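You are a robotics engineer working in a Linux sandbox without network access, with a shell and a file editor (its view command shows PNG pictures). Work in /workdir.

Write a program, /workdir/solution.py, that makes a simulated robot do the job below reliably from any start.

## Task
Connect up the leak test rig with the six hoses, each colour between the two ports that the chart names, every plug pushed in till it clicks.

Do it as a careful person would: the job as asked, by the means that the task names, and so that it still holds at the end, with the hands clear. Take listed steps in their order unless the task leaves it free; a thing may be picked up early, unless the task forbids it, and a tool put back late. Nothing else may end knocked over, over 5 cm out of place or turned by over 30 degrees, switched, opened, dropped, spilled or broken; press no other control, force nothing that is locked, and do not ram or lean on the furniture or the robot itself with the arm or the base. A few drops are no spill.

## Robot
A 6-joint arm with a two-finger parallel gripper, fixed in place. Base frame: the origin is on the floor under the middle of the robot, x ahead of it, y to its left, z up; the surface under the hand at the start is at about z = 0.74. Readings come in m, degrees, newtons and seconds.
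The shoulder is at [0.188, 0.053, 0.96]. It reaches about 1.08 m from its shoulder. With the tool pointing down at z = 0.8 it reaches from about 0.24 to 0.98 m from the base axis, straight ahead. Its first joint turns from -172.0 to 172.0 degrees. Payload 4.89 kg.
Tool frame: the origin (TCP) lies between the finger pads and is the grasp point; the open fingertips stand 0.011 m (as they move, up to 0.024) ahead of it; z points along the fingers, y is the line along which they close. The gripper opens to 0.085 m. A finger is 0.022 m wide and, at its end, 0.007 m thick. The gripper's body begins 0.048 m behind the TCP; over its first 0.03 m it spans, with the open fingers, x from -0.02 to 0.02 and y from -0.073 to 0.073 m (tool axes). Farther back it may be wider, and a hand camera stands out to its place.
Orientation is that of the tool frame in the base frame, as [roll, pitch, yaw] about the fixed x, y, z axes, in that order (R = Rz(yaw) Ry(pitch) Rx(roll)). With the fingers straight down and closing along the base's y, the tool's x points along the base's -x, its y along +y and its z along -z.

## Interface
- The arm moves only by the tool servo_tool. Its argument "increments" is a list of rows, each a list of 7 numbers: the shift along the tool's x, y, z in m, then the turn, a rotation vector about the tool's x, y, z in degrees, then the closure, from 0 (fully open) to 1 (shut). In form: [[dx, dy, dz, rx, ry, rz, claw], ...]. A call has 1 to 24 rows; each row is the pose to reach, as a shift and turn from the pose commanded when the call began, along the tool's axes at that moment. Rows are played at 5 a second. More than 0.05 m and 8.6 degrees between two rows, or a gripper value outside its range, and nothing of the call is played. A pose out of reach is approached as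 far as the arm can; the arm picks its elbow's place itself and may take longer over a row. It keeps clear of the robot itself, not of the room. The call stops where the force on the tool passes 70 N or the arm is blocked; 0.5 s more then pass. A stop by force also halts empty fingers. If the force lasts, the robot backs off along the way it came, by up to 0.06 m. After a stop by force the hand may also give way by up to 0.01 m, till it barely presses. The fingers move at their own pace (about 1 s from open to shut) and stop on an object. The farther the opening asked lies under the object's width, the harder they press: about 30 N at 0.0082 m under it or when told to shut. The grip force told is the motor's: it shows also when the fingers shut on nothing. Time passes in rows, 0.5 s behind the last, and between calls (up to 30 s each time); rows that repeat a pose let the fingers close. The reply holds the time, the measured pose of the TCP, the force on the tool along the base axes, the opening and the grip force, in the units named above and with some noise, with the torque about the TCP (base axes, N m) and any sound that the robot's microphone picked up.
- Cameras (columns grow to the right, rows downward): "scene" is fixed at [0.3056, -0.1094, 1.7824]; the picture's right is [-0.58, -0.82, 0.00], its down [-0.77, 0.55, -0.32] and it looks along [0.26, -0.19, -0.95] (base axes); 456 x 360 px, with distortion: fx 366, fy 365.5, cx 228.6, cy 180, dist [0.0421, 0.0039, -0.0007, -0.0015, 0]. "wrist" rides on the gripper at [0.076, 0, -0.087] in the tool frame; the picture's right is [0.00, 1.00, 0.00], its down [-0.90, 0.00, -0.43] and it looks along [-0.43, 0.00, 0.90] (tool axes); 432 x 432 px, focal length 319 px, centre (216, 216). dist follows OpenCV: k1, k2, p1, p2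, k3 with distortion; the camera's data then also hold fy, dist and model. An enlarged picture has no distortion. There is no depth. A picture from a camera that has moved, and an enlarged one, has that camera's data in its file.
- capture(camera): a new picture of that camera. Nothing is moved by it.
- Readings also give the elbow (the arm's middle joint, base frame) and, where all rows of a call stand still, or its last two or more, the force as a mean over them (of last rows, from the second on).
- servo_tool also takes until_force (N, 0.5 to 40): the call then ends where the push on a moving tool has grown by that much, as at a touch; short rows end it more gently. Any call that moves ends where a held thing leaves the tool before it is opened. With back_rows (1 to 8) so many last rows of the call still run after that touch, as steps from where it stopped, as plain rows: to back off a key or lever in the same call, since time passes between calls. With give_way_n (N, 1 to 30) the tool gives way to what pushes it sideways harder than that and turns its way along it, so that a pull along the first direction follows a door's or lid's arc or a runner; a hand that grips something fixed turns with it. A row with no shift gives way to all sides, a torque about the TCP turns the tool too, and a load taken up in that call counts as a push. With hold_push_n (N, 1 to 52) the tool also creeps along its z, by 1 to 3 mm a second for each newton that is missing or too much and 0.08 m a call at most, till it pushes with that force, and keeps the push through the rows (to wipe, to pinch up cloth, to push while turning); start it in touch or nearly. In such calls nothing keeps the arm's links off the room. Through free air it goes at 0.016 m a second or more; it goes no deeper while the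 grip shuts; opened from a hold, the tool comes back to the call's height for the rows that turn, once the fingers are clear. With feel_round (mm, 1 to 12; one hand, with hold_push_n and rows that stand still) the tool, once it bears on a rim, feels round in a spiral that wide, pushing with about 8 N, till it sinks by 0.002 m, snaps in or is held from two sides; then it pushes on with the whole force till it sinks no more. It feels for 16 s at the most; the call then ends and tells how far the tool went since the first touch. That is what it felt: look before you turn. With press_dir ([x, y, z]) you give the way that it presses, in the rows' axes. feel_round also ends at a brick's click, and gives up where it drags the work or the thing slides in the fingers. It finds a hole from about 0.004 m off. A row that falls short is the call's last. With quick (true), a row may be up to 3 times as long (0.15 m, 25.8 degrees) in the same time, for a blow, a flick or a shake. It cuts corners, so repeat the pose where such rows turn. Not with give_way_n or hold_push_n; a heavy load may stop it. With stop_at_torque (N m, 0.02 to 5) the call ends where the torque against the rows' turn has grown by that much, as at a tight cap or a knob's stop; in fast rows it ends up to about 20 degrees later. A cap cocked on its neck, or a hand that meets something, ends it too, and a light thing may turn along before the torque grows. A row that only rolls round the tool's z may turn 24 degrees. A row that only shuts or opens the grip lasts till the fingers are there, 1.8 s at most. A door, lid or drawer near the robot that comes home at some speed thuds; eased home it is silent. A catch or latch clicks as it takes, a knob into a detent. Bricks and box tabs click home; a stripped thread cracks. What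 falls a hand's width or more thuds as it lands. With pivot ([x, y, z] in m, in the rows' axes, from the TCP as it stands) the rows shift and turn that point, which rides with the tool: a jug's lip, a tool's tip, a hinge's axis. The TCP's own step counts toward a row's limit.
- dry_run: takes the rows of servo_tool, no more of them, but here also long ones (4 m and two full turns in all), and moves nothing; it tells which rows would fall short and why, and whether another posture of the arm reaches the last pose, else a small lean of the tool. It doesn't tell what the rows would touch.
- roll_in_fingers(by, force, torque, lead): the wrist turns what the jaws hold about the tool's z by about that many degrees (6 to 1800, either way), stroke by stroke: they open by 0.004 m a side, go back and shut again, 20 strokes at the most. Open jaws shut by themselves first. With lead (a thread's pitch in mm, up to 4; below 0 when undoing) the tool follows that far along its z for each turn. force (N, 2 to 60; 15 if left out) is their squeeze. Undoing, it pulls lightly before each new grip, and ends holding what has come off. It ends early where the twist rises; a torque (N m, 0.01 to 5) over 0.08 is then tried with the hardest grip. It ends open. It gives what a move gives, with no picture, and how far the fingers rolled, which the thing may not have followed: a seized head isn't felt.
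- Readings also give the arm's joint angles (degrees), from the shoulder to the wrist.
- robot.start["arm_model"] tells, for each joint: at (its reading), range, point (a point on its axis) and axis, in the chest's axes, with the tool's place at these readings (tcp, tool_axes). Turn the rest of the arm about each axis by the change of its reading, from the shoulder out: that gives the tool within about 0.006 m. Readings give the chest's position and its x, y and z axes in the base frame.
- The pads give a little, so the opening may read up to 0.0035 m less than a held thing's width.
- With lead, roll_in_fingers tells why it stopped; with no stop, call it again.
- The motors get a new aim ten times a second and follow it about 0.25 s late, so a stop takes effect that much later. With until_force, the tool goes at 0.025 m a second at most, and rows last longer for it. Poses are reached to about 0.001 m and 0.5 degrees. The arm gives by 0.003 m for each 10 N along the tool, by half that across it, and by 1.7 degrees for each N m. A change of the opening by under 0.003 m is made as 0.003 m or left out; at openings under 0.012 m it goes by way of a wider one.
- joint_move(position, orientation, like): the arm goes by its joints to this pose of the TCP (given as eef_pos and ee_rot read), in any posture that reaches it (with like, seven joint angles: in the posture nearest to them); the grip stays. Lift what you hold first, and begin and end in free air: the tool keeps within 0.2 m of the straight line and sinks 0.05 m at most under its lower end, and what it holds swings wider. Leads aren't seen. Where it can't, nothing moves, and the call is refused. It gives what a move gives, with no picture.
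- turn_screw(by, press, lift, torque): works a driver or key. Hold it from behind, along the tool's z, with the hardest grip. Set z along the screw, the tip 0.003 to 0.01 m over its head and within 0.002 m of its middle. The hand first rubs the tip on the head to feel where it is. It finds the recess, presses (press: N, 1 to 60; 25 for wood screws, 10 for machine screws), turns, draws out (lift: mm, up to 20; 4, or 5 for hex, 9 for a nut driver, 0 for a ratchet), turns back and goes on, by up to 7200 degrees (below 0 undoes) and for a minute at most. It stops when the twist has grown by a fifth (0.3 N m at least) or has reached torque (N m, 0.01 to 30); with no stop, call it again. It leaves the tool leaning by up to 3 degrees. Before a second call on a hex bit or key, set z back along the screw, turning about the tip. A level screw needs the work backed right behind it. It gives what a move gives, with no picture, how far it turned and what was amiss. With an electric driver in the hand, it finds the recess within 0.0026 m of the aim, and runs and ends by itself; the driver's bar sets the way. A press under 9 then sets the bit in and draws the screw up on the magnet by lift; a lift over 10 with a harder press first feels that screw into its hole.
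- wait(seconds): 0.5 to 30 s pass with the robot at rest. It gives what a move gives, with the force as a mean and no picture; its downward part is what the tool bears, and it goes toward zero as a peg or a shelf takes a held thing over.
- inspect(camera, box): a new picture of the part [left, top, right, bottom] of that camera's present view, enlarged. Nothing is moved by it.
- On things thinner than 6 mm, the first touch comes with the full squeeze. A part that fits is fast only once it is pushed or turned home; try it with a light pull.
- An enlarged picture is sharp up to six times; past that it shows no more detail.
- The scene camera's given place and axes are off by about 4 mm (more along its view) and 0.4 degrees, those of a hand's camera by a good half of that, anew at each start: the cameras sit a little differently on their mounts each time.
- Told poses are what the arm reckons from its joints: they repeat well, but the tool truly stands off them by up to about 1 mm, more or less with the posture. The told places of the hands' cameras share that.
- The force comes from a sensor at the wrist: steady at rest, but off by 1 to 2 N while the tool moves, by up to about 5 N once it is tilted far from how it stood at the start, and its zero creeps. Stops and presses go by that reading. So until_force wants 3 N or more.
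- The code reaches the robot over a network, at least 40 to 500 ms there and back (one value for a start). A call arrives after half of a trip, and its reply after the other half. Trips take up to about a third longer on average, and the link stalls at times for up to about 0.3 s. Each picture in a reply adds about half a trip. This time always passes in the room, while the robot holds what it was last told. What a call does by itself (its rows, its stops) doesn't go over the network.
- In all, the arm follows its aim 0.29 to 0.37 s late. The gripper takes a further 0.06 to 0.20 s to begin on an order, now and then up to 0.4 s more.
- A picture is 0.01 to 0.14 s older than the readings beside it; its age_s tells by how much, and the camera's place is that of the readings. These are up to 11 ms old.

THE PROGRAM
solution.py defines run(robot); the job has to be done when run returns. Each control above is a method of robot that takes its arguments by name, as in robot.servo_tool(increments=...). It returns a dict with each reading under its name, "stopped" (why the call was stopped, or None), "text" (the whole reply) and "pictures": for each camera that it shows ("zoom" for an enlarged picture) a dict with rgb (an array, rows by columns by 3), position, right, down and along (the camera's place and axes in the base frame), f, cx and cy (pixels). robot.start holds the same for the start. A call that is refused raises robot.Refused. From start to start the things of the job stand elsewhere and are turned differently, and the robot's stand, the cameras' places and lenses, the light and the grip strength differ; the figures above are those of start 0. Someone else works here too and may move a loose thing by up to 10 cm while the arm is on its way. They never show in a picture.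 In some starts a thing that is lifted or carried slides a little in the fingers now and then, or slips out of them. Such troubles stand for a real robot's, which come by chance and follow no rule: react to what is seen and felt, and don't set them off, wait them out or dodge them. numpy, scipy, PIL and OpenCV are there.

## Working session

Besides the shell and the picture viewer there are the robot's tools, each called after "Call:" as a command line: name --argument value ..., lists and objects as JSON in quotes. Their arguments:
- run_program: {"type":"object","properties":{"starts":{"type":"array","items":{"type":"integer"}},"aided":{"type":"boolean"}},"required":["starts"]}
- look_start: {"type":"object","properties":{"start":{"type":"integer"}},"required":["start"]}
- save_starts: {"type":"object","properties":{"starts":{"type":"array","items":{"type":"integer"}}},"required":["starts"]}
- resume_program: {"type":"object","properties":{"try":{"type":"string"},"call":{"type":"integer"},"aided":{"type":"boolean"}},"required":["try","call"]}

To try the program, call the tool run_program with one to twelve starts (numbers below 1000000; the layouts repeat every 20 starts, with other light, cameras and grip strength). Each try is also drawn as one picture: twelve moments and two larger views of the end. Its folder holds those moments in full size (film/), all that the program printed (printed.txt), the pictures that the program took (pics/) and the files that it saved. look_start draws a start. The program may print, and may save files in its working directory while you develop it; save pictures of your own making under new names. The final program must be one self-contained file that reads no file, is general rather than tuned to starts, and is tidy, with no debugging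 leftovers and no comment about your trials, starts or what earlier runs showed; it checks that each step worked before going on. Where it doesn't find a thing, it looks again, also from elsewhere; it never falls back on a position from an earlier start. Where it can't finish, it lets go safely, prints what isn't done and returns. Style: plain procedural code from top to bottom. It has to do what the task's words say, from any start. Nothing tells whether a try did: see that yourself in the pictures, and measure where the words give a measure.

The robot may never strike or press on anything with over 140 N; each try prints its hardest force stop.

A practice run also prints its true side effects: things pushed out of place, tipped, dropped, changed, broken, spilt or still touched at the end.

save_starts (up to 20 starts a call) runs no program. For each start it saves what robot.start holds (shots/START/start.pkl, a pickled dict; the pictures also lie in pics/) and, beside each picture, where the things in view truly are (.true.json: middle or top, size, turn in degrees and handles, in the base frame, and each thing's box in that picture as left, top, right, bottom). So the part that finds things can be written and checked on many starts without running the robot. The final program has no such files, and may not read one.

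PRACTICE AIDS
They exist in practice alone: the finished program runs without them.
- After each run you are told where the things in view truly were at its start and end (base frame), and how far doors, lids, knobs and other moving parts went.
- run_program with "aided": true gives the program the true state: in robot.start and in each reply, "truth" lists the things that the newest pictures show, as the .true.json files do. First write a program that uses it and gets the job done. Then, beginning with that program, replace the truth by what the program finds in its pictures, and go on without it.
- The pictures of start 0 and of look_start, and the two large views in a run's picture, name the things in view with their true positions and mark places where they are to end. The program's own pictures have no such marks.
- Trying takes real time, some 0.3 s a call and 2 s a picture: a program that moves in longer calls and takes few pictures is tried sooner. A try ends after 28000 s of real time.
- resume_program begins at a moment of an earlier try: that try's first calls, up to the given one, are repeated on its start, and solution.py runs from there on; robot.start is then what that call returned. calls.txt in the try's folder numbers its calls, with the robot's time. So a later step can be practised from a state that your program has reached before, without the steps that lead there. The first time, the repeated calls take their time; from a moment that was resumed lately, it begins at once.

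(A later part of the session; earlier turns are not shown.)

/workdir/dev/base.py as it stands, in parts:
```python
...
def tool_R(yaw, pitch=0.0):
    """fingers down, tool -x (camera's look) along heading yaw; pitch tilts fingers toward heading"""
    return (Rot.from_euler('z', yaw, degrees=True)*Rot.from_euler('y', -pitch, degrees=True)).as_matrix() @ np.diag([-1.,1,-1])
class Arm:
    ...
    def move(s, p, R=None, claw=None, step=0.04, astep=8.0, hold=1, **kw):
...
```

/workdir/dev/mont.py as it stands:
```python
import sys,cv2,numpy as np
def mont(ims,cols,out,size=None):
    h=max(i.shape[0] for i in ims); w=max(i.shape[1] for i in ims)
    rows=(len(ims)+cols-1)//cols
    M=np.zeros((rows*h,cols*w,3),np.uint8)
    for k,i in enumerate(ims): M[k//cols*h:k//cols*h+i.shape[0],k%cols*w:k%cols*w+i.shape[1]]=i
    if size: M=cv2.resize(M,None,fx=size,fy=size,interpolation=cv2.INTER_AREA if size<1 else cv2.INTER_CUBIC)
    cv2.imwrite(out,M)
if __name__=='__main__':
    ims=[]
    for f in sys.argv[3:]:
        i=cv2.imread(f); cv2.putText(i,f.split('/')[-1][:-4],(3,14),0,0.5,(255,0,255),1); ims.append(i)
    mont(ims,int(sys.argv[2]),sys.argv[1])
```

Call:
resume_program --try "004_start0" --call 27 --aided true

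```text
start 0: the program ran to its end; ended at 63 s after 18 calls; force stops 0; side effects: yellow hose b is still touched; picture: runs/005_start0/film.png
truly, at the start (base frame, m): red hose middle [0.57, -0.072, 0.744]; red hose plug middle [0.662, -0.011, 0.747], turned -73.0 degrees; red hose plug middle [0.681, -0.072, 0.747], turned -73.0 degrees; yellow hose middle [0.568, -0.357, 0.744]; yellow hose plug middle [0.653, -0.286, 0.747], turned -67.0 degrees; yellow hose plug middle [0.678, -0.344, 0.747], turned -67.0 degrees; blue hose middle [0.549, 0.024, 0.744]; blue hose plug middle [0.624, 0.105, 0.747], turned -60.0 degrees; blue hose plug middle [0.656, 0.05, 0.747], turned -60.0 degrees; green hose middle [0.504, -0.162, 0.744]; green hose plug middle [0.613, -0.176, 0.747], turned -114.0 degrees; green hose plug middle [0.587, -0.234, 0.747], turned -114.0 degrees; orange hose middle [0.51, -0.62, 0.744]; orange hose plug middle [0.587, -0.541, 0.747], turned -61.0 degrees; orange hose plug middle [0.617, -0.597, 0.747], turned -61.0 degrees; black hose middle [0.58, -0.486, 0.744]
truly, at the end (base frame, m): red hose middle [0.57, -0.072, 0.744]; red hose plug middle [0.662, -0.011, 0.747], turned -73.0 degrees; red hose plug middle [0.681, -0.072, 0.747], turned -73.0 degrees; yellow hose middle [0.592, -0.193, 0.771]; yellow hose plug middle [0.669, -0.246, 0.747], turned -125.0 degrees; yellow hose plug middle [0.708, -0.173, 0.78], turned -90.0 degrees; blue hose middle [0.549, 0.024, 0.744]; blue hose plug middle [0.624, 0.105, 0.747], turned -60.0 degrees; blue hose plug middle [0.656, 0.05, 0.747], turned -60.0 degrees; green hose middle [0.511, -0.143, 0.744]; green hose plug middle [0.612, -0.167, 0.747], turned -116.0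 degrees; green hose plug middle [0.607, -0.185, 0.747], turned -103.0 degrees; orange hose middle [0.51, -0.62, 0.744]; orange hose plug middle [0.587, -0.541, 0.747], turned -61.0 degrees; orange hose plug middle [0.617, -0.597, 0.747], turned -61.0 degrees; black hose middle [0.58, -0.486, 0.744]
.6] [-0.05, 0.1, 0.04] 0.016 29.6', ['mean force: [-4.29, 0.92, -2.84]'], ['mean force', "joints allow a turn about the tool's z of"])
('45.0 [0.6932, -0.1733, 0.7995] [179.8, -0.5, 179.8] [-5.8, 0.7, -2.0] [-0.05, 0.11, 0.03] 0.016 29.3', ['mean force: [-5.68, 0.75, -2.12]'], ['mean force', "joints allow a turn about the tool's z of"])
('46.8 [0.6958, -0.1731, 0.7993] [179.9, -0.4, 179.8] [-3.7, 0.1, -2.7] [-0.11, 0.05, 0.01] 0.016 30.1', ['mean force: [-3.89, 0.31, -2.79]'], ['mean force', "joints allow a turn about the tool's z of"])
[([0.667, -0.247, 0.747], -123.0, 90), ([0.701, -0.173, 0.78], -90.0, 90)]
('49.0 [0.697, -0.1734, 0.7996] [179.9, -0.6, 179.8] [-8.9, 0.1, -1.5] [-0.05, 0.11, 0.01] 0.016 29.4', ['mean force: [-8.82, 0.02, -1.69]'], ['mean force', "joints allow a turn about the tool's z of"])
('50.7 [0.6975, -0.1734, 0.7997] [179.9, -0.8, 179.8] [-11.8, 0.0, -1.7] [-0.02, 0.13, 0.0] 0.016 29.7', ['mean force: [-11.54, 0.05, -1.67]'], ['mean force', "joints allow a turn about the tool's z of"])
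('52.5 [0.6983, -0.173, 0.7999] [179.9, -1.0, 179.7] [-15.5, 0.0, -0.8] [-0.07, 0.19, 0.01] 0.016 30.1', ['mean force: [-15.47, 0.1, -0.81]'], ['mean force', "joints allow a turn about the tool's z of"])
[([0.667, -0.247, 0.747], -124.0, 90), ([0.703, -0.173, 0.78], -90.0, 89)]
('54.6 [0.7028, -0.1732, 0.7994] [179.9, -0.7, 179.8] [-9.8, 0.0, -1.8] [-0.01, 0.14, 0.03] 0.016 29.7', ['mean force: [-10.99, 0.33, -1.46]', 'heard: snap'], ['mean force', "joints allow a turn about the tool's z of", 'heard'])
('56.4 [0.7029, -0.1733, 0.7994] [179.8, -0.8, 179.8] [-14.0, 1.3, -0.1] [-0.01, 0.16, 0.06] 0.016 29.7', ['mean force: [-13.9, 1.16, -0.23]'], ['mean force', "joints allow a turn about the tool's z of"])
('58.1 [0.703, -0.1733, 0.7995] [179.8, -1.0, 179.8] [-18.2, 0.9, 0.9] [-0.01, 0.18, 0.05] 0.016 29.7', ['mean force: [-18.38, 0.82, 0.78]'], ['mean force', "joints allow a turn about the tool's z of"])
[([0.669, -0.246, 0.747], -125.0, 90), ([0.708, -0.173, 0.78], -90.0, 89)]
('60.3 [0.7031, -0.1733, 0.7996] [179.8, -1.3, 179.8] [-27.8, 0.1, 2.4] [-0.02, 0.23, 0.04] 0.016 29.6', ['mean force: [-27.37, 0.21, 2.33]'], ['mean force', "joints allow a turn about the tool's z of"])
('62.0 [0.7033, -0.1733, 0.7995] [179.8, -1.5, 179.8] [-32.0, 0.0, 2.9] [-0.03, 0.34, 0.04] 0.016 29.5', ['mean force: [-31.92, 0.04, 2.88]'], ['mean force', "joints allow a turn about the tool's z of"])
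[([0.669, -0.246, 0.747], -125.0, 90), ([0.708, -0.173, 0.78], -90.0, 89)]
```

```bash
cd /workdir; head -5 runs/005_start0/printed.txt | cut -c1-300; python3 dev/mont.py pics/a.png 3 $(ls runs/005_start0/pics/*zoom.png | tail -n 5)
```

```text
('41.1 [0.6906, -0.1734, 0.8001] [179.9, -0.2, 179.8] [-1.0, -0.1, -1.1] [-0.06, 0.03, 0.0] 0.016 29.7', ['mean force: [-0.7, -0.19, -0.86]'], ['mean force', "joints allow a turn about the tool's z of"])
[([0.667, -0.247, 0.747], -123.0, 90), ([0.696, -0.173, 0.781], -90.0, 90)]
('43.3 [0.6924, -0.1732, 0.7996] [179.8, -0.4, 179.8] [-3.9, 1.2, -2.6] [-0.05, 0.1, 0.04] 0.016 29.6', ['mean force: [-4.29, 0.92, -2.84]'], ['mean force', "joints allow a turn about the tool's z of"])
('45.0 [0.6932, -0.1733, 0.7995] [179.8, -0.5, 179.8] [-5.8, 0.7, -2.0] [-0.05, 0.11, 0.03] 0.016 29.3', ['mean force: [-5.68, 0.75, -2.12]'], ['mean force', "joints allow a turn about the tool's z of"])
('46.8 [0.6958, -0.1731, 0.7993] [179.9, -0.4, 179.8] [-3.7, 0.1, -2.7] [-0.11, 0.05, 0.01] 0.016 30.1', ['mean force: [-3.89, 0.31, -2.79]'], ['mean force', "joints allow a turn about the tool's z of"])
```

View /workdir/pics/a.png

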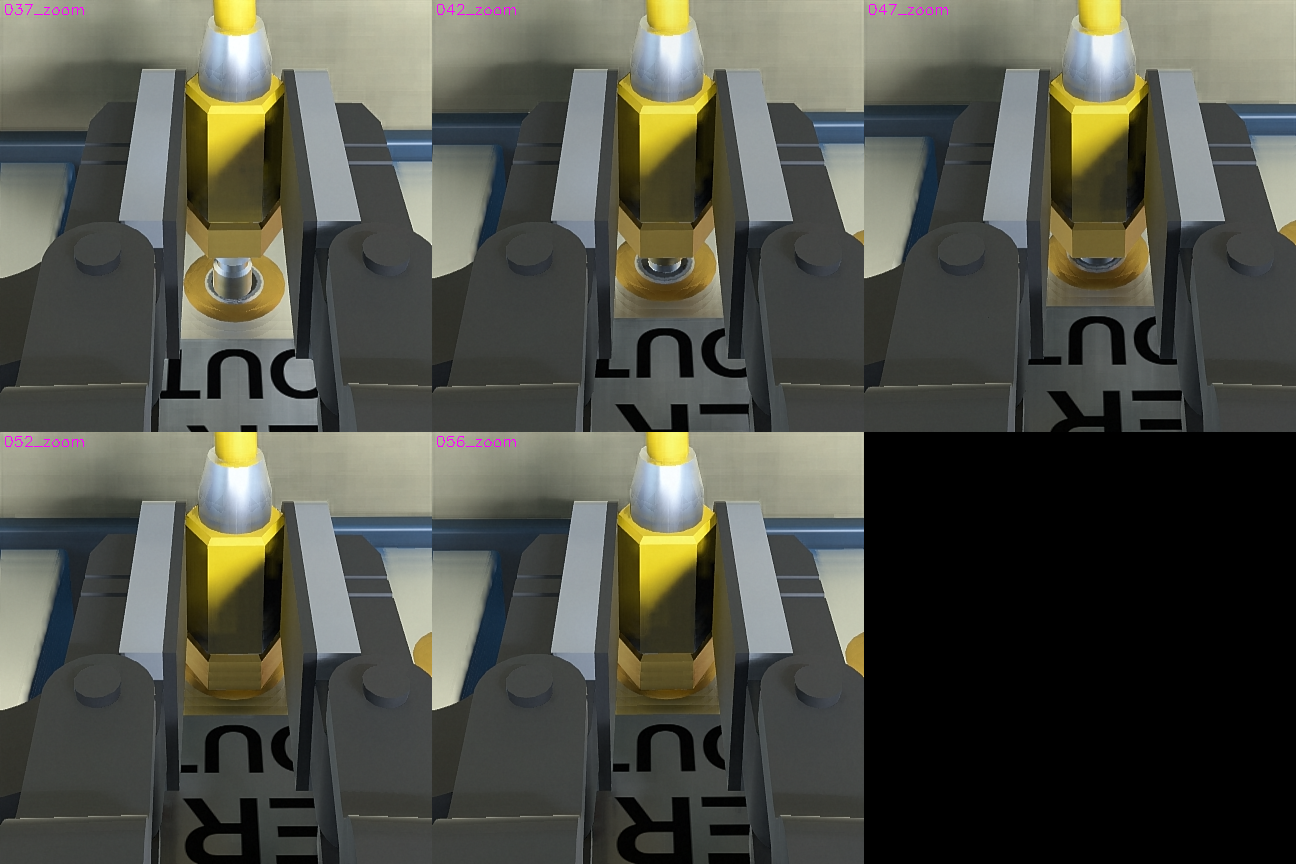

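View /workdir/runs/005_start0/film.png

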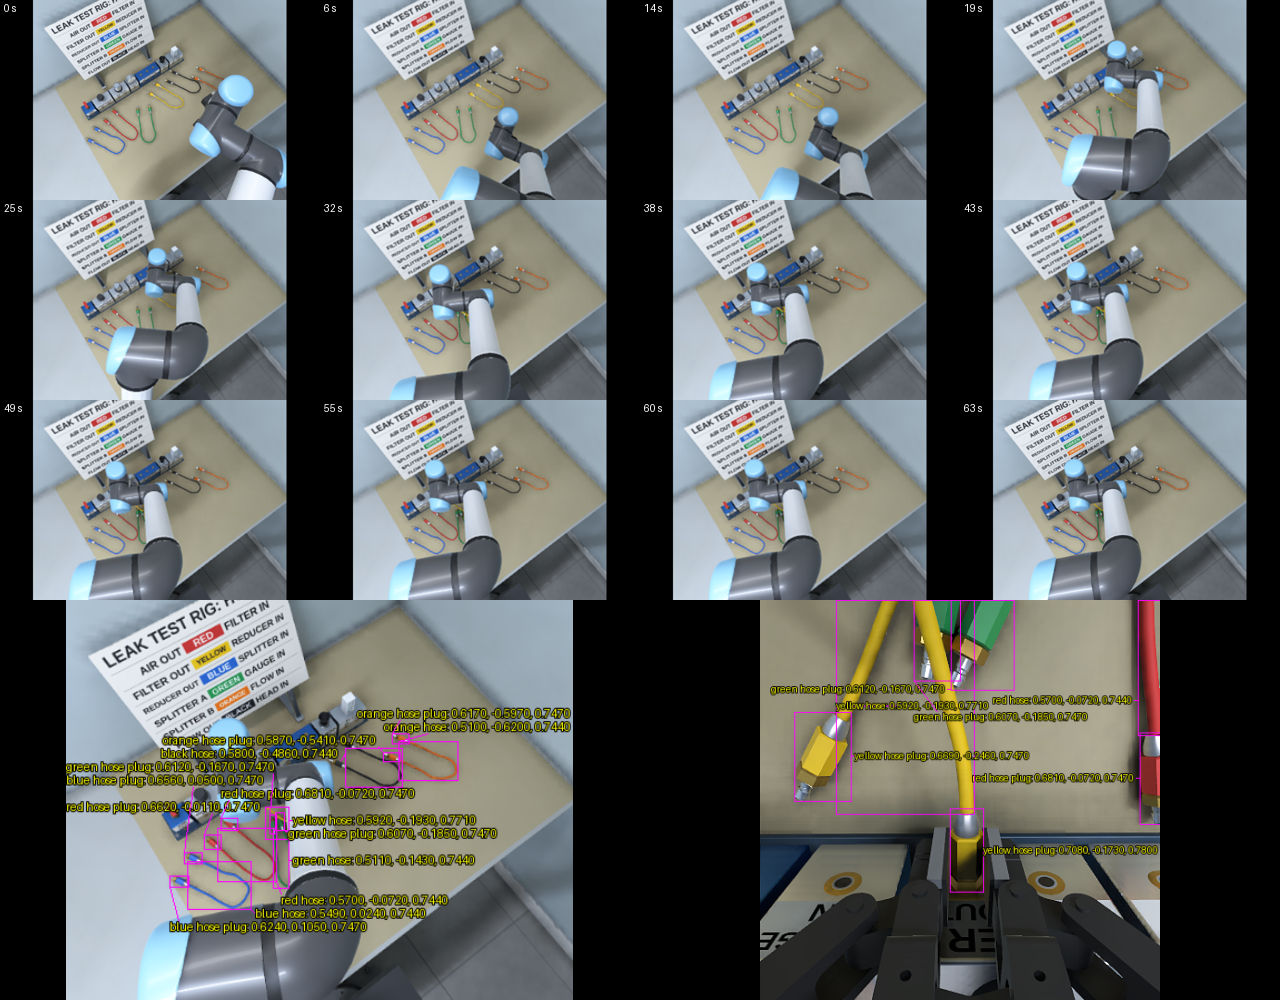

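```bash
cd /workdir; cat dev/base.py > solution.py; cat >> solution.py <<'EOF'
def run(robot):
    a=Arm(robot); out=[]
    def snap():
        r=robot.inspect(camera='scene',box=[60,0,420,300]); out.append(r)
        print(a.p.round(3),a.r['wrist_force'],[(t['centre'],t.get('yaw'),t.get('tilt')) for t in r.get('truth',[]) if t['name'].startswith('yellow')])
    t=[t for t in robot.start['truth'] if t['name']=='yellow hose plug'][0]
    h=np.radians(t['yaw']+90); d=np.array([np.cos(h),np.sin(h),0]); g=np.array(t['centre'])-0.005*d
    a.move(g+[0,0,0.07],tool_R(t['yaw']+90),claw=0.6)
    a.move(g+[0,0,0.019],step=0.015,until_force=8)
    a.move(a.p,claw=1.0,hold=0)
    for z in (0.03,0.06,0.1,0.15,0.2,0.25,0.3):
        a.move(g+[-z/4,0,0.019+z],step=0.02,hold=3); snap()
    for z in (0.2,0.1,0.05):
        a.move(g+[-0.1,0,0.019+z],step=0.02,hold=3); snap()
    a.move(g+[-0.05,0,0.019+0.035],step=0.02,hold=3); snap()
    a.move(g+[0.03,0,0.019+0.035],step=0.02,hold=3); snap()
EOF
```

```text
(no output)
```

Call:
run_program --starts '[8]' --aided true

```text
start 8: the program ran to its end; ended at 32 s after 27 calls; force stops 0; side effects: yellow hose a is still touched; picture: runs/006_start8/film.png
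truly, at the start (base frame, m): red hose middle [0.592, 0.126, 0.746]; red hose plug middle [0.683, 0.183, 0.747], turned -74.0 degrees; red hose plug middle [0.699, 0.143, 0.747], turned -66.0 degrees; yellow hose middle [0.618, -0.064, 0.744]; yellow hose plug middle [0.722, -0.029, 0.747], turned -88.0 degrees; yellow hose plug middle [0.724, -0.093, 0.747], turned -88.0 degrees; blue hose middle [0.511, 0.21, 0.744]; blue hose plug middle [0.609, 0.255, 0.747], turned -82.0 degrees; blue hose plug middle [0.618, 0.21, 0.747], turned -73.0 degrees; green hose middle [0.608, 0.08, 0.746]; green hose plug middle [0.708, 0.043, 0.748], turned -126.0 degrees; green hose plug middle [0.687, 0.009, 0.747], turned -116.0 degrees; orange hose middle [0.508, -0.207, 0.745]; orange hose plug middle [0.615, -0.176, 0.747], turned -90.0 degrees; orange hose plug middle [0.612, -0.241, 0.748], turned -91.0 degrees; black hose middle [0.623, -0.221, 0.744]
truly, at the end (base frame, m): red hose middle [0.593, 0.125, 0.745]; red hose plug middle [0.683, 0.183, 0.747], turned -74.0 degrees; red hose plug middle [0.699, 0.143, 0.747], turned -64.0 degrees; yellow hose middle [0.623, -0.049, 0.756]; yellow hose plug middle [0.745, -0.029, 0.781], turned -88.0 degrees; yellow hose plug middle [0.694, -0.138, 0.747], turned -120.0 degrees; blue hose middle [0.511, 0.21, 0.744]; blue hose plug middle [0.609, 0.255, 0.747], turned -82.0 degrees; blue hose plug middle [0.618, 0.21, 0.747], turned -73.0 degrees; green hose middle [0.609, 0.079, 0.746]; green hose plug middle [0.707, 0.04, 0.747], turned -128.0 degrees; green hose plug middle [0.688, 0.006, 0.747], turned -117.0 degrees; orange hose middle [0.508, -0.207, 0.745]; orange hose plug middle [0.615, -0.176, 0.747], turned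 -90.0 degrees; orange hose plug middle [0.612, -0.241, 0.748], turned -91.0 degrees; black hose middle [0.623, -0.221, 0.744]
[ 0.71  -0.029  0.796] [0.3, 0.3, -0.8] [([0.615, -0.065, 0.754], None, None), ([0.715, -0.029, 0.777], -88.0, 90), ([0.724, -0.093, 0.747], -89.0, 90)]
[ 0.702 -0.029  0.826] [-1.0, 0.2, -0.2] [([0.612, -0.066, 0.766], None, None), ([0.707, -0.029, 0.808], -88.0, 90), ([0.724, -0.096, 0.748], -89.0, 90)]
[ 0.692 -0.029  0.866] [-0.5, 0.1, -0.7] [([0.605, -0.059, 0.784], None, None), ([0.698, -0.029, 0.847], -88.0, 90), ([0.717, -0.098, 0.748], -96.0, 89)]
[ 0.68  -0.029  0.916] [-0.7, 0.2, -0.5] [([0.593, -0.051, 0.813], None, None), ([0.685, -0.029, 0.897], -88.0, 90), ([0.697, -0.099, 0.748], -105.0, 88)]
[ 0.667 -0.029  0.966] [-0.7, 0.4, -0.5] [([0.548, -0.045, 0.881], None, None), ([0.672, -0.029, 0.947], -88.0, 90), ([0.589, -0.111, 0.761], -157.0, 41)]
[ 0.655 -0.029  1.016] [-0.5, 0.2, -0.5] [([0.539, -0.036, 0.912], None, None), ([0.66, -0.029, 0.997], -88.0, 90), ([0.563, -0.082, 0.764], -180.0, 26)]
[ 0.642 -0.029  1.066] [-0.5, 0.1, -0.6] [([0.536, -0.036, 0.945], None, None), ([0.647, -0.029, 1.047], -88.0, 90), ([0.561, -0.077, 0.786], 168.0, 21)]
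[ 0.617 -0.029  0.966] [-0.4, 0.0, -0.2] [([0.498, -0.042, 0.886], None, None), ([0.623, -0.029, 0.947], -88.0, 90), ([0.544, -0.087, 0.762], -153.0, 38)]
[ 0.617 -0.029  0.866] [-0.6, 0.3, -0.3] [([0.524, -0.06, 0.786], None, None), ([0.622, -0.029, 0.847], -88.0, 90), ([0.626, -0.121, 0.748], -106.0, 89)]
[ 0.617 -0.029  0.816] [0.2, 0.5, 0.2] [([0.521, -0.065, 0.762], None, None), ([0.623, -0.029, 0.797], -88.0, 90), ([0.626, -0.116, 0.748], -101.0, 90)]
[ 0.667 -0.029  0.801] [-0.8, 0.0, 0.2] [([0.56, -0.058, 0.756], None, None), ([0.673, -0.029, 0.783], -88.0, 91), ([0.65, -0.127, 0.748], -108.0, 90)]
[ 0.747 -0.029  0.801] [-25.2, -0.9, 2.6] [([0.623, -0.049, 0.756], None, None), ([0.745, -0.029, 0.781], -88.0, 89), ([0.694, -0.138, 0.747], -120.0, 90)]
```

```bash
cd /workdir; d=$(ls -d runs/* | tail -1); cat $d/printed.txt | cut -c1-300; python3 dev/mont.py pics/a.png 4 $d/pics/*zoom.png
```

```text
[ 0.71  -0.029  0.796] [0.3, 0.3, -0.8] [([0.615, -0.065, 0.754], None, None), ([0.715, -0.029, 0.777], -88.0, 90), ([0.724, -0.093, 0.747], -89.0, 90)]
[ 0.702 -0.029  0.826] [-1.0, 0.2, -0.2] [([0.612, -0.066, 0.766], None, None), ([0.707, -0.029, 0.808], -88.0, 90), ([0.724, -0.096, 0.748], -89.0, 90)]
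[ 0.692 -0.029  0.866] [-0.5, 0.1, -0.7] [([0.605, -0.059, 0.784], None, None), ([0.698, -0.029, 0.847], -88.0, 90), ([0.717, -0.098, 0.748], -96.0, 89)]
[ 0.68  -0.029  0.916] [-0.7, 0.2, -0.5] [([0.593, -0.051, 0.813], None, None), ([0.685, -0.029, 0.897], -88.0, 90), ([0.697, -0.099, 0.748], -105.0, 88)]
[ 0.667 -0.029  0.966] [-0.7, 0.4, -0.5] [([0.548, -0.045, 0.881], None, None), ([0.672, -0.029, 0.947], -88.0, 90), ([0.589, -0.111, 0.761], -157.0, 41)]
[ 0.655 -0.029  1.016] [-0.5, 0.2, -0.5] [([0.539, -0.036, 0.912], None, None), ([0.66, -0.029, 0.997], -88.0, 90), ([0.563, -0.082, 0.764], -180.0, 26)]
[ 0.642 -0.029  1.066] [-0.5, 0.1, -0.6] [([0.536, -0.036, 0.945], None, None), ([0.647, -0.029, 1.047], -88.0, 90), ([0.561, -0.077, 0.786], 168.0, 21)]
[ 0.617 -0.029  0.966] [-0.4, 0.0, -0.2] [([0.498, -0.042, 0.886], None, None), ([0.623, -0.029, 0.947], -88.0, 90), ([0.544, -0.087, 0.762], -153.0, 38)]
[ 0.617 -0.029  0.866] [-0.6, 0.3, -0.3] [([0.524, -0.06, 0.786], None, None), ([0.622, -0.029, 0.847], -88.0, 90), ([0.626, -0.121, 0.748], -106.0, 89)]
[ 0.617 -0.029  0.816] [0.2, 0.5, 0.2] [([0.521, -0.065, 0.762], None, None), ([0.623, -0.029, 0.797], -88.0, 90), ([0.626, -0.116, 0.748], -101.0, 90)]
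[ 0.667 -0.029  0.801] [-0.8, 0.0, 0.2] [([0.56, -0.058, 0.756], None, None), ([0.673, -0.029, 0.783], -88.0, 91), ([0.65, -0.127, 0.748], -108.0, 90)]
[ 0.747 -0.029  0.801] [-25.2, -0.9, 2.6] [([0.623, -0.049, 0.756], None, None), ([0.745, -0.029, 0.781], -88.0, 89), ([0.694, -0.138, 0.747], -120.0, 90)]
```

View /workdir/pics/a.png

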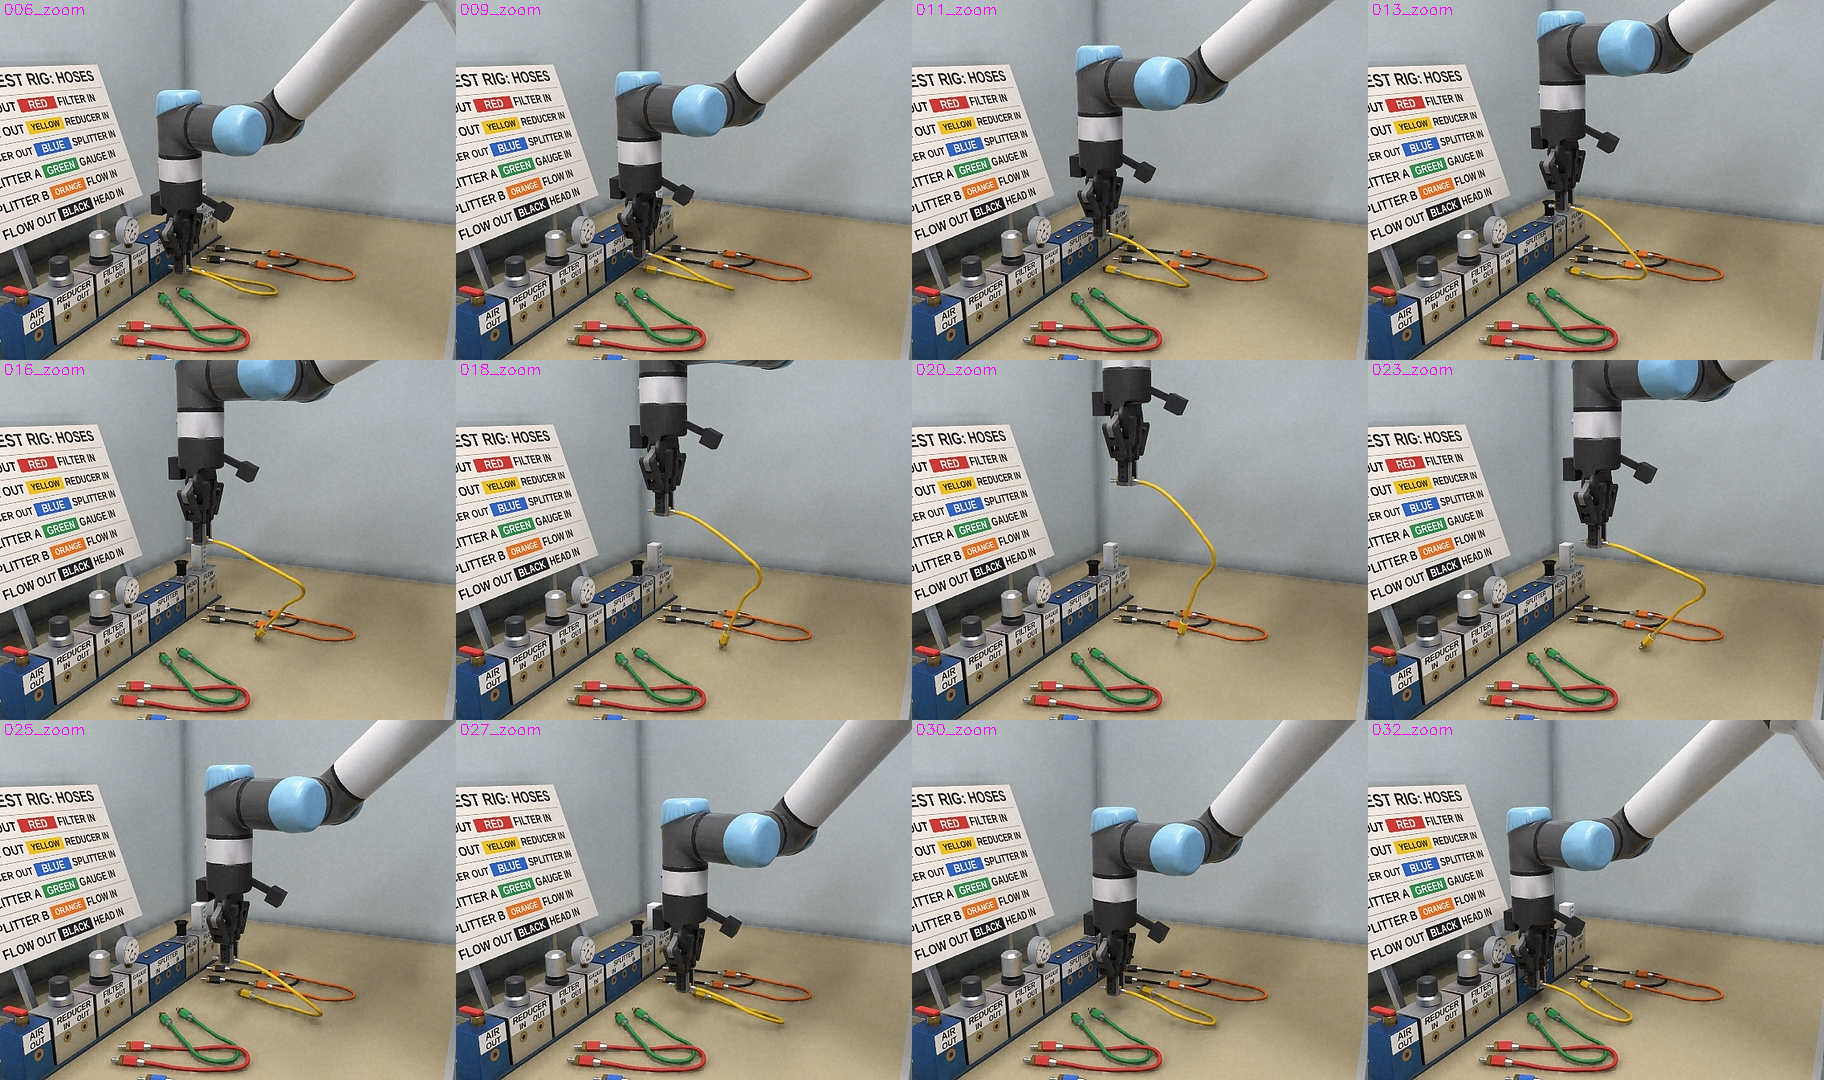

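```bash
cd /workdir; cat > dev/col.py <<'EOF'
import pickle,json,numpy as np,cv2
def proj(p,X):
    d=np.asarray(X)-p['position']; z=d@p['along']; return np.stack([p['cx']+p['f']*(d@p['right'])/z,p['cy']+p['f']*(d@p['down'])/z],-1)
def hsv(c): 
    h=cv2.cvtColor((np.float32(c)/255)[None,None],cv2.COLOR_RGB2HSV)[0,0]; return '%3d,%.2f,%.2f'%tuple(h)
for i in range(20):
    d=pickle.load(open(f'shots/{i}/start.pkl','rb')); p=d['pictures']['wrist']; im=p['rgb']
    t=json.load(open(f'shots/{i}/pics/000_wrist.true.json'))['things']
    s={}; mat=[]
    for x in t:
        if 'plug' in x['name'] and 'box' in x:
            h=np.radians(x['yaw']+90); dd=np.array([np.cos(h),np.sin(h),0])
            u,v=proj(p,np.array(x['centre'])-0.005*dd+[0,0,0.004]).astype(int)
            if 3<u<428 and 3<v<262 or (110<u<322 and 3<v<420):
                s[x['name'][:3]]=np.median(im[v-2:v+2,u-2:u+2].reshape(-1,3),0)
                mat.append(np.median(im[max(v-50,0):v,max(u-25,0):u+25].reshape(-1,3),0))
    if mat:
        m=np.median(mat,0); g=np.array([160,155,120])/m
        print(i,'mat',m,hsv(m),' | '.join(k+' '+hsv(v)+' > '+hsv(v*g) for k,v in sorted(s.items())))
EOF
python3 dev/col.py
```

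```text
0 mat [176. 174. 149.]  55,0.15,0.69 gre 140,0.63,0.45 > 134,0.62,0.40 | yel  51,0.76,0.90 >  50,0.79,0.82
1 mat [160. 156. 120.]  53,0.25,0.63 gre 139,0.55,0.70 > 139,0.55,0.70 | ora  22,0.77,0.77 >  22,0.77,0.77 | yel  52,0.65,0.98 >  51,0.65,0.98
2 mat [145.5 133.5 102.5]  43,0.30,0.57 ora  24,0.77,0.70 >  26,0.75,0.77
3 mat [147. 133. 106.]  39,0.28,0.58 blu 216,0.45,0.49 > 212,0.47,0.55
5 mat [152.5 147.  115.5]  51,0.24,0.60 ora  23,0.76,0.81 >  24,0.77,0.85
6 mat [160. 154. 137.]  44,0.14,0.63 blu 220,0.74,0.83 > 216,0.71,0.73 | red 359,0.67,0.77 >   2,0.70,0.77
7 mat [179.5 171.  143.5]  45,0.20,0.70 blu 219,0.64,0.92 > 216,0.61,0.77 | gre 138,0.58,0.59 > 134,0.59,0.53 | red   0,0.64,0.84 >   2,0.66,0.75 | yel  48,0.83,0.85 >  49,0.84,0.76
8 mat [148. 149. 123.]  62,0.17,0.58 blu 215,0.28,0.64 > 212,0.20,0.63 | gre 145,0.59,0.62 > 139,0.57,0.64 | ora  26,0.78,0.79 >  26,0.81,0.85 | red   2,0.55,0.63 >   5,0.60,0.68 | yel  52,0.77,0.76 >  50,0.79,0.83
9 mat [175. 163. 134.]  42,0.23,0.69 blu 220,0.63,0.75 > 217,0.63,0.67 | gre 140,0.51,0.64 > 137,0.53,0.61 | ora  23,0.79,0.85 >  25,0.79,0.78 | red   0,0.62,0.79 >   2,0.63,0.72 | yel  49,0.71,0.91 >  52,0.72,0.83
10 mat [69.  62.5 50.5]  38,0.27,0.27 blu 219,0.76,0.33 > 217,0.76,0.79 | gre 139,0.64,0.23 > 138,0.66,0.56 | red   1,0.71,0.33 >   3,0.70,0.77 | yel  47,0.83,0.35 >  51,0.82,0.82
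11 mat [158.5 149.  119.5]  45,0.25,0.62 gre 140,0.60,0.57 > 139,0.61,0.60 | ora  23,0.80,0.81 >  24,0.81,0.82 | red   2,0.73,0.57 >   3,0.73,0.58 | yel  48,0.81,0.86 >  50,0.81,0.86
12 mat [211.  193.5 151.5]  42,0.28,0.83 blu 217,0.64,1.00 > 215,0.65,0.79 | gre 135,0.52,0.70 > 137,0.55,0.56 | ora  23,0.62,0.70 >  25,0.60,0.53 | red   2,0.68,0.98 >   3,0.67,0.74 | yel  47,0.74,0.99 >  51,0.73,0.75
13 mat [167. 154. 124.]  41,0.26,0.65 blu 221,0.62,0.73 > 218,0.62,0.71 | gre 139,0.53,0.56 > 138,0.56,0.57 | ora  18,0.67,0.86 >  20,0.67,0.82 | yel  44,0.75,0.84 >  48,0.74,0.81
14 mat [183.  167.  138.5]  38,0.24,0.72 gre 126,0.44,0.53 > 124,0.47,0.49 | ora  23,0.72,0.86 >  26,0.72,0.75 | yel  47,0.69,0.87 >  51,0.69,0.76
15 mat [168. 160. 129.]  47,0.23,0.66 gre 139,0.54,0.65 > 137,0.55,0.63 | ora  24,0.79,0.83 >  25,0.79,0.79 | red   1,0.66,0.79 >   2,0.66,0.75 | yel  49,0.79,0.91 >  50,0.80,0.86
16 mat [153. 147. 121.]  48,0.21,0.60 blu 220,0.73,0.58 > 218,0.72,0.58 | gre 144,0.58,0.52 > 140,0.58,0.55 | ora  24,0.62,0.56 >  26,0.64,0.59 | red   1,0.58,0.61 >   3,0.60,0.63 | yel  49,0.75,0.74 >  50,0.77,0.77
17 mat [188. 177. 148.]  43,0.21,0.74 blu 218,0.68,0.85 > 215,0.67,0.69 | red   2,0.68,0.78 >   4,0.70,0.67
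18 mat [171. 146. 131.]  22,0.23,0.67 blu 219,0.67,0.77 > 211,0.66,0.71 | red   3,0.71,0.85 >   7,0.72,0.79
19 mat [169. 159. 129.]  44,0.24,0.66 blu 220,0.58,0.83 > 217,0.57,0.78 | gre 138,0.58,0.59 > 136,0.60,0.57 | red   1,0.64,0.83 >   3,0.64,0.78 | yel  48,0.81,0.84 >  49,0.81,0.80
```

```bash
cd /workdir; cat > dev/p_core.py <<'EOF'
import numpy as np
import cv2
from scipy.optimize import least_squares, linear_sum_assignment, minimize
from scipy.spatial.transform import Rotation

UP = np.array([0.0, 0.0, 1.0])
TABLE_Z = 0.74
PORT_HEIGHT = 0.04
RING_RADIUS = 0.008
CAMERA_AT = np.array([0.076, 0.0, -0.087])


def unit(v):
    return np.asarray(v, float) / np.linalg.norm(v)


def heading(yaw):
    return np.array([np.cos(np.radians(yaw)), np.sin(np.radians(yaw)), 0.0])


def yaw_of(v):
    return float(np.degrees(np.arctan2(v[1], v[0])))


def wrap(angle):
    return (angle + 180.0) % 360.0 - 180.0


def tool_axes(yaw, lean=0.0):
    """Fingers down and leaning toward the heading yaw, with the camera behind them."""
    return Rotation.from_euler("ZY", [yaw, -lean], degrees=True).as_matrix() @ np.diag([-1.0, 1.0, -1.0])


def pose(S):
    reply = S["reply"]
    return np.array(reply["eef_pos"]), Rotation.from_euler("xyz", reply["ee_rot"], degrees=True).as_matrix()


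def move(S, *targets, step=0.04, turn=8.0, claw=None, rest=1, **options):
    """Go through the targets, each a (position, axes) pair, in straight lines."""
    if claw is not None:
        S["claw"] = claw
    p0, R0 = pose(S)
    path, p, R = [], p0, R0
    for q, Q in targets:
        Q = R if Q is None else Q
        rv = Rotation.from_matrix(R.T @ Q).as_rotvec()
        n = max(1, int(np.ceil(max(np.linalg.norm(q - p) / step, np.degrees(np.linalg.norm(rv)) / turn))))
        path += [(p + (q - p) * k / n, R @ Rotation.from_rotvec(rv * k / n).as_matrix()) for k in range(1, n + 1)]
        p, R = np.array(q, float), Q
    path += [path[-1]] * rest
    for first in range(0, len(path), 18):
        part = path[first:first + 18]
        rows = [[*(R0.T @ (q - p0)), *Rotation.from_matrix(R0.T @ Q).as_rotvec(degrees=True), S["claw"]]
                for q, Q in part]
        S["reply"] = S["robot"].servo_tool(increments=np.array(rows).tolist(), **options)
        if S["reply"]["stopped"]:
            return False
        p0, R0 = part[-1]
    return True


def look(S, box=None):
    """A wrist picture, or an enlarged part of it, with the camera's pose as told and as calibrated."""
    robot = S["robot"]
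    if box is None:
        pic = dict(robot.capture(camera="wrist")["pictures"]["wrist"])
    else:
        pic = dict(robot.inspect(camera="wrist", box=[int(round(b)) for b in box])["pictures"]["zoom"])
    u, _, vt = np.linalg.svd(np.column_stack([pic["right"], pic["down"], pic["along"]]))
    pic["told"] = (np.array(pic["position"], float), u @ vt)
    pic["tool"] = pose(S)
    return calibrated(pic, S["mount"])


def calibrated(pic, mount):
    position, axes = pic["told"]
    return dict(pic, at=position + axes @ mount[:3], axes=axes @ Rotation.from_rotvec(mount[3:]).as_matrix())


def project(pic, points):
    local = (np.asarray(points) - pic["at"]) @ pic["axes"]
    return local[..., :2] / np.maximum(local[..., 2:], 1e-3) * pic["f"] + [pic["cx"] - 0.5, pic["cy"] - 0.5]


def on_plane(pic, pixels, point, normal=UP):
    pixels = np.asarray(pixels, float)
    xy = (pixels - [pic["cx"] - 0.5, pic["cy"] - 0.5]) / pic["f"]
    rays = np.concatenate([xy, np.ones_like(xy[..., :1])], -1) @ pic["axes"].T
    return pic["at"] + rays * (((point - pic["at"]) @ normal) / (rays @ normal))[..., None]


def aim(target, yaw, slant, distance, lean):
    """The tool pose that puts the camera at this distance from the target, slant degrees off the vertical."""
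    R = tool_axes(yaw, lean)
    sight = heading(yaw) * np.sin(np.radians(slant)) - UP * np.cos(np.radians(slant))
    return target - sight * distance - R @ CAMERA_AT, R
EOF
cat > dev/p_ring0.py <<'EOF'

def find_rings(pic):
    """Pixel centres and widths of the brass rings with a hole in them."""
    hsv = cv2.cvtColor(pic["rgb"].astype(np.float32) / 255, cv2.COLOR_RGB2HSV)
    found = []
    for level in (0.42, 0.5, 0.35, 0.58):
        mask = (hsv[..., 0] > 22) & (hsv[..., 0] < 56) & (hsv[..., 1] > level) & (hsv[..., 2] > 0.08)
        outlines, tree = cv2.findContours(mask.astype(np.uint8), cv2.RETR_CCOMP, cv2.CHAIN_APPROX_NONE)
        for k, outline in enumerate(outlines):
            if tree[0, k, 3] >= 0 or tree[0, k, 2] < 0 or len(outline) < 24:
                continue
            centre, (minor, major), _ = cv2.fitEllipse(outline)
            hole = max((o for o, t in zip(outlines, tree[0]) if t[3] == k), key=cv2.contourArea)
            area = np.pi / 4 * minor * major
            if (minor > 0.4 * major and 0.9 < cv2.contourArea(outline) / area < 1.1
                    and 0.12 < cv2.contourArea(hole) / area < 0.6
                    and np.linalg.norm(hole[:, 0].mean(0) - centre) < 0.12 * major
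                    and all(np.linalg.norm(np.subtract(centre, c)) > 0.5 * major for c, _ in found)):
                found.append((np.array(centre), major + 1))
    return found


def ring_places(pic):
    places = []
    for centre, width in find_rings(pic):
        point = on_plane(pic, centre, UP * (TABLE_Z + PORT_HEIGHT))
        depth = (point - pic["at"]) @ pic["axes"][:, 2]
        if depth > 0 and 0.75 < width * depth / pic["f"] / (2 * RING_RADIUS) < 1.3:
            places.append((point, centre))
    return places


def fit_row(points):
    """The largest set of points on one line, with its middle and the heading that faces it."""
    best = points[:0]
    for i, a in enumerate(points):
        for b in points[:i]:
            if np.linalg.norm(a - b) > 0.03:
                near = points[np.abs((points - a) @ np.cross(UP, unit(a - b))) < 0.007]
                best = near if len(near) > len(best) else best
    if len(best) < 3:
        return None
    middle = best.mean(0)
    normal = np.cross(UP, np.linalg.svd(best - middle)[2][0])
    return best, middle, yaw_of(normal * np.sign(normal @ middle))
EOF
cat dev/p_core.py dev/p_ring0.py > solution.py; cat >> solution.py <<'EOF'

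import pickle
def run(robot):
    S={"robot":robot,"reply":robot.start,"claw":0.0,"mount":np.zeros(6)}
    log=[]
    def snap(tag,box=None):
        p=look(S,box); p['tag']=tag; log.append(p); return p
    az0=yaw_of(pose(S)[0]); row=None
    for d in (0,-30,30,-60,60,-90,90):
        az=float(np.clip(az0*0.6+d,-100,100))
        move(S,(heading(az)*0.5+UP*1.0,tool_axes(az,25)))
        p=snap('sweep',[108,130,324,346])
        pts=np.array([q for q,_ in ring_places(p)])
        row=fit_row(pts); print(az,len(pts),row and row[1:])
        if row: break
    if not row: pickle.dump(log,open('out.pkl','wb')); return
    pts,mid,yaw=row
    for it in range(4):
        left=heading(yaw+90); s=(pts-mid)@left
        for e in ([s.max()] if it%2==0 else [s.min()]):
            move(S,aim(mid+left*e,yaw,50,0.3,30)); p=snap('scan')
            new=[q for q,_ in ring_places(p)]
            pts=np.array(list(pts)+[q for q in new if np.linalg.norm(pts-q,axis=1).min()>0.02])
            pts,mid,yaw=fit_row(pts); print(len(new),len(pts),mid,yaw)
        if len(pts)==12: break
    left=heading(yaw+90); pts=pts[np.argsort(-(pts-mid)@left)]; print(((pts[0]-pts)@left).round(3))
    for k,dy,sl,le in ((1,-20,40,15),(3,0,55,35),(5.5,25,35,10),(8,0,55,35),(10,-15,45,20)):
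        t=pts[0]+(pts[-1]-pts[0])*k/11
        move(S,aim(t,yaw+dy,sl,0.27,le)); snap('cal')
        if dy==0: snap('lab',[0,90,216,306]); snap('lab',[216,90,432,306])
    move(S,aim(mid+heading(yaw)*0.17+UP*0.28,yaw,85,0.55,70)); snap('chart'); snap('chartz',[56,0,376,320])
    for e in (0.25,0,-0.25):
        move(S,aim(mid-heading(yaw)*0.12+left*e-UP*0.04,yaw,12,0.38,-5)); snap('over')
        print(S['reply']['stopped'])
    print(robot.dry_run(increments=[[-0.2,0,0,0,0,0,0],[-0.6,0,0,0,0,0,0]]))
    pickle.dump(log,open('out.pkl','wb'))
EOF
```

```text
(no output)
```

Call:
run_program --starts '[7,10,13]'

```text
start 7: the program ran to its end; ended at 32 s after 30 calls; force stops 0; side effects: none; picture: runs/007_start7/film.png
truly, at the start (base frame, m): red hose middle [0.723, 0.031, 0.744]; red hose plug middle [0.832, 0.045, 0.747], turned -99.0 degrees; red hose plug middle [0.822, -0.018, 0.747], turned -99.0 degrees; yellow hose middle [0.704, -0.231, 0.744]; yellow hose plug middle [0.794, -0.168, 0.747], turned -72.0 degrees; yellow hose plug middle [0.814, -0.229, 0.747], turned -72.0 degrees; blue hose middle [0.634, 0.15, 0.744]; blue hose plug middle [0.735, 0.194, 0.747], turned -83.0 degrees; blue hose plug middle [0.743, 0.13, 0.747], turned -83.0 degrees; green hose middle [0.658, -0.098, 0.744]; green hose plug middle [0.753, -0.044, 0.747], turned -77.0 degrees; green hose plug middle [0.767, -0.106, 0.747], turned -77.0 degrees; orange hose middle [0.762, -0.553, 0.744]; orange hose plug middle [0.834, -0.47, 0.747], turned -58.0 degrees; orange hose plug middle [0.868, -0.524, 0.747], turned -58.0 degrees; black hose middle [0.629, -0.356, 0.744]
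truly, at the end (base frame, m): red hose middle [0.723, 0.031, 0.744]; red hose plug middle [0.832, 0.045, 0.747], turned -99.0 degrees; red hose plug middle [0.822, -0.018, 0.747], turned -99.0 degrees; yellow hose middle [0.704, -0.231, 0.744]; yellow hose plug middle [0.794, -0.168, 0.747], turned -72.0 degrees; yellow hose plug middle [0.814, -0.229, 0.747], turned -72.0 degrees; blue hose middle [0.634, 0.15, 0.744]; blue hose plug middle [0.735, 0.194, 0.747], turned -83.0 degrees; blue hose plug middle [0.743, 0.13, 0.747], turned -83.0 degrees; green hose middle [0.658, -0.098, 0.744]; green hose plug middle [0.753, -0.044, 0.747], turned -77.0 degrees; green hose plug middle [0.767, -0.106, 0.747], turned -77.0 degrees; orange hose middle [0.762, -0.553, 0.744]; orange hose plug middle [0.834, -0.47, 0.747], turned -58.0 degrees; orange hose plug middle [0.868, -0.524, 0.747], turned -58.0 degrees; black hose middle [0.629, -0.356, 0.744]
-3.4226078523930727 8 (array([ 0.87613858, -0.06043461,  0.78      ]), 0.2793928905357923)
4 8 [ 0.87613858 -0.06043461  0.78      ] 0.2793928905357923
8 12 [ 0.87527955 -0.15799801  0.78      ] -0.2402578561012856
[0.    0.059 0.097 0.156 0.195 0.254 0.313 0.351 0.387 0.447 0.506 0.544]
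None
None
None
{'stopped': None, 'text': 'would fall short: row 1, 2 (row 1: joint 3 at its end (1 is at the shoulder); short by 0.135 m and 0.0 degrees; no clear posture reaches the last pose from here)', 'would fall short': 'row 1, 2 (row 1: joint 3 at its end (1 is at the shoulder); short by 0.135 m and 0.0 degrees; no clear posture reaches the last pose from here)', 'pictures': {}}

start 10: the program ran to its end; ended at 36 s after 34 calls; force stops 0; side effects: none; picture: runs/007_start10/film.png
truly, at the start (base frame, m): red hose middle [0.631, 0.022, 0.744]; red hose plug middle [0.714, 0.096, 0.747], turned -65.0 degrees; red hose plug middle [0.741, 0.038, 0.747], turned -65.0 degrees; yellow hose middle [0.645, -0.196, 0.744]; yellow hose plug middle [0.74, -0.14, 0.747], turned -76.0 degrees; yellow hose plug middle [0.755, -0.202, 0.747], turned -76.0 degrees; blue hose middle [0.659, 0.198, 0.744]; blue hose plug middle [0.751, 0.258, 0.747], turned -73.0 degrees; blue hose plug middle [0.769, 0.197, 0.747], turned -73.0 degrees; green hose middle [0.63, -0.101, 0.744]; green hose plug middle [0.709, -0.024, 0.747], turned -63.0 degrees; green hose plug middle [0.738, -0.081, 0.747], turned -63.0 degrees; orange hose middle [0.644, -0.467, 0.744]; orange hose plug middle [0.733, -0.401, 0.747], turned -71.0 degrees; orange hose plug middle [0.754, -0.461, 0.747], turned -70.0 degrees; black hose middle [0.585, -0.307, 0.744]
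truly, at the end (base frame, m): red hose middle [0.631, 0.022, 0.744]; red hose plug middle [0.714, 0.096, 0.747], turned -65.0 degrees; red hose plug middle [0.741, 0.038, 0.747], turned -65.0 degrees; yellow hose middle [0.645, -0.196, 0.744]; yellow hose plug middle [0.74, -0.14, 0.747], turned -76.0 degrees; yellow hose plug middle [0.755, -0.202, 0.747], turned -76.0 degrees; blue hose middle [0.659, 0.198, 0.744]; blue hose plug middle [0.751, 0.258, 0.747], turned -73.0 degrees; blue hose plug middle [0.769, 0.197, 0.747], turned -73.0 degrees; green hose middle [0.63, -0.101, 0.744]; green hose plug middle [0.709, -0.024, 0.747], turned -63.0 degrees; green hose plug middle [0.738, -0.081, 0.747], turned -63.0 degrees; orange hose middle [0.644, -0.467, 0.744]; orange hose plug middle [0.733, -0.401, 0.747], turned -71.0 degrees; orange hose plug middle [0.754, -0.461, 0.747], turned -70.0 degrees; black hose middle [0.585, -0.307, 0.744]
4.111199065217484 6 (array([0.81681209, 0.04560075, 0.78      ]), -0.04927135899047596)
5 6 [0.81681209 0.04560075 0.78      ] -0.04927135899047596
9 10 [ 0.81686754 -0.05191521  0.78      ] 0.009103446891291282
5 10 [ 0.81686754 -0.05191521  0.78      ] 0.009103446891291282
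7 12 [ 0.816929   -0.10119781  0.78      ] 0.03539801713759154
[0.    0.058 0.096 0.154 0.192 0.249 0.307 0.345 0.382 0.44  0.499 0.537]
None
None
None
{'stopped': None, 'text': 'would fall short: row 1, 2 (row 1: joint 3 at its end (1 is at the shoulder); short by 0.047 m and 0.0 degrees; no clear posture reaches the last pose from here)', 'would fall short': 'row 1, 2 (row 1: joint 3 at its end (1 is at the shoulder); short by 0.047 m and 0.0 degrees; no clear posture reaches the last pose from here)', 'pictures': {}}

start 13: the program ran to its end; ended at 39 s after 30 calls; force stops 0; side effects: none; picture: runs/007_start13/film.png
truly, at the start (base frame, m): red hose middle [0.14, 0.797, 0.752]; red hose plug middle [0.228, 0.863, 0.747], turned -73.0 degrees; red hose plug middle [0.247, 0.802, 0.747], turned -73.0 degrees; yellow hose middle [0.361, 0.587, 0.744]; yellow hose plug middle [0.387, 0.696, 0.747], turned -28.0 degrees; yellow hose plug middle [0.436, 0.663, 0.747], turned -28.0 degrees; blue hose middle [0.075, 0.709, 0.744]; blue hose plug middle [0.107, 0.814, 0.747], turned -34.0 degrees; blue hose plug middle [0.16, 0.779, 0.747], turned -34.0 degrees; green hose middle [0.223, 0.646, 0.744]; green hose plug middle [0.269, 0.747, 0.747], turned -42.0 degrees; green hose plug middle [0.317, 0.704, 0.747], turned -42.0 degrees; orange hose middle [0.596, 0.411, 0.744]; orange hose plug middle [0.58, 0.52, 0.747], turned -9.0 degrees; orange hose plug middle [0.643, 0.51, 0.747], turned -9.0 degrees; black hose middle [0.443, 0.507, 0.744]
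truly, at the end (base frame, m): red hose middle [0.14, 0.797, 0.752]; red hose plug middle [0.228, 0.863, 0.747], turned -73.0 degrees; red hose plug middle [0.247, 0.802, 0.747], turned -73.0 degrees; yellow hose middle [0.361, 0.587, 0.744]; yellow hose plug middle [0.387, 0.696, 0.747], turned -28.0 degrees; yellow hose plug middle [0.436, 0.663, 0.747], turned -28.0 degrees; blue hose middle [0.075, 0.709, 0.744]; blue hose plug middle [0.107, 0.814, 0.747], turned -34.0 degrees; blue hose plug middle [0.16, 0.779, 0.747], turned -34.0 degrees; green hose middle [0.223, 0.646, 0.744]; green hose plug middle [0.269, 0.747, 0.747], turned -42.0 degrees; green hose plug middle [0.317, 0.704, 0.747], turned -42.0 degrees; orange hose middle [0.596, 0.411, 0.744]; orange hose plug middle [0.58, 0.52, 0.747], turned -9.0 degrees; orange hose plug middle [0.643, 0.51, 0.747], turned -9.0 degrees; black hose middle [0.443, 0.507, 0.744]
57.3985972437345 7 (array([0.45700755, 0.70673653, 0.78      ]), 44.74879413091583)
8 11 [0.38744176 0.77637203 0.78      ] 44.898367020684574
6 12 [0.40457453 0.75915169 0.78      ] 44.88841616113556
[0.    0.059 0.098 0.157 0.194 0.252 0.311 0.349 0.388 0.446 0.505 0.542]
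None
None
None
{'stopped': None, 'text': 'would fall short: row 2 (row 2: joint 3 at its end (1 is at the shoulder); short by 0.397 m and 0.0 degrees; no clear posture reaches the last pose from here)', 'would fall short': 'row 2 (row 2: joint 3 at its end (1 is at the shoulder); short by 0.397 m and 0.0 degrees; no clear posture reaches the last pose from here)', 'pictures': {}}
```

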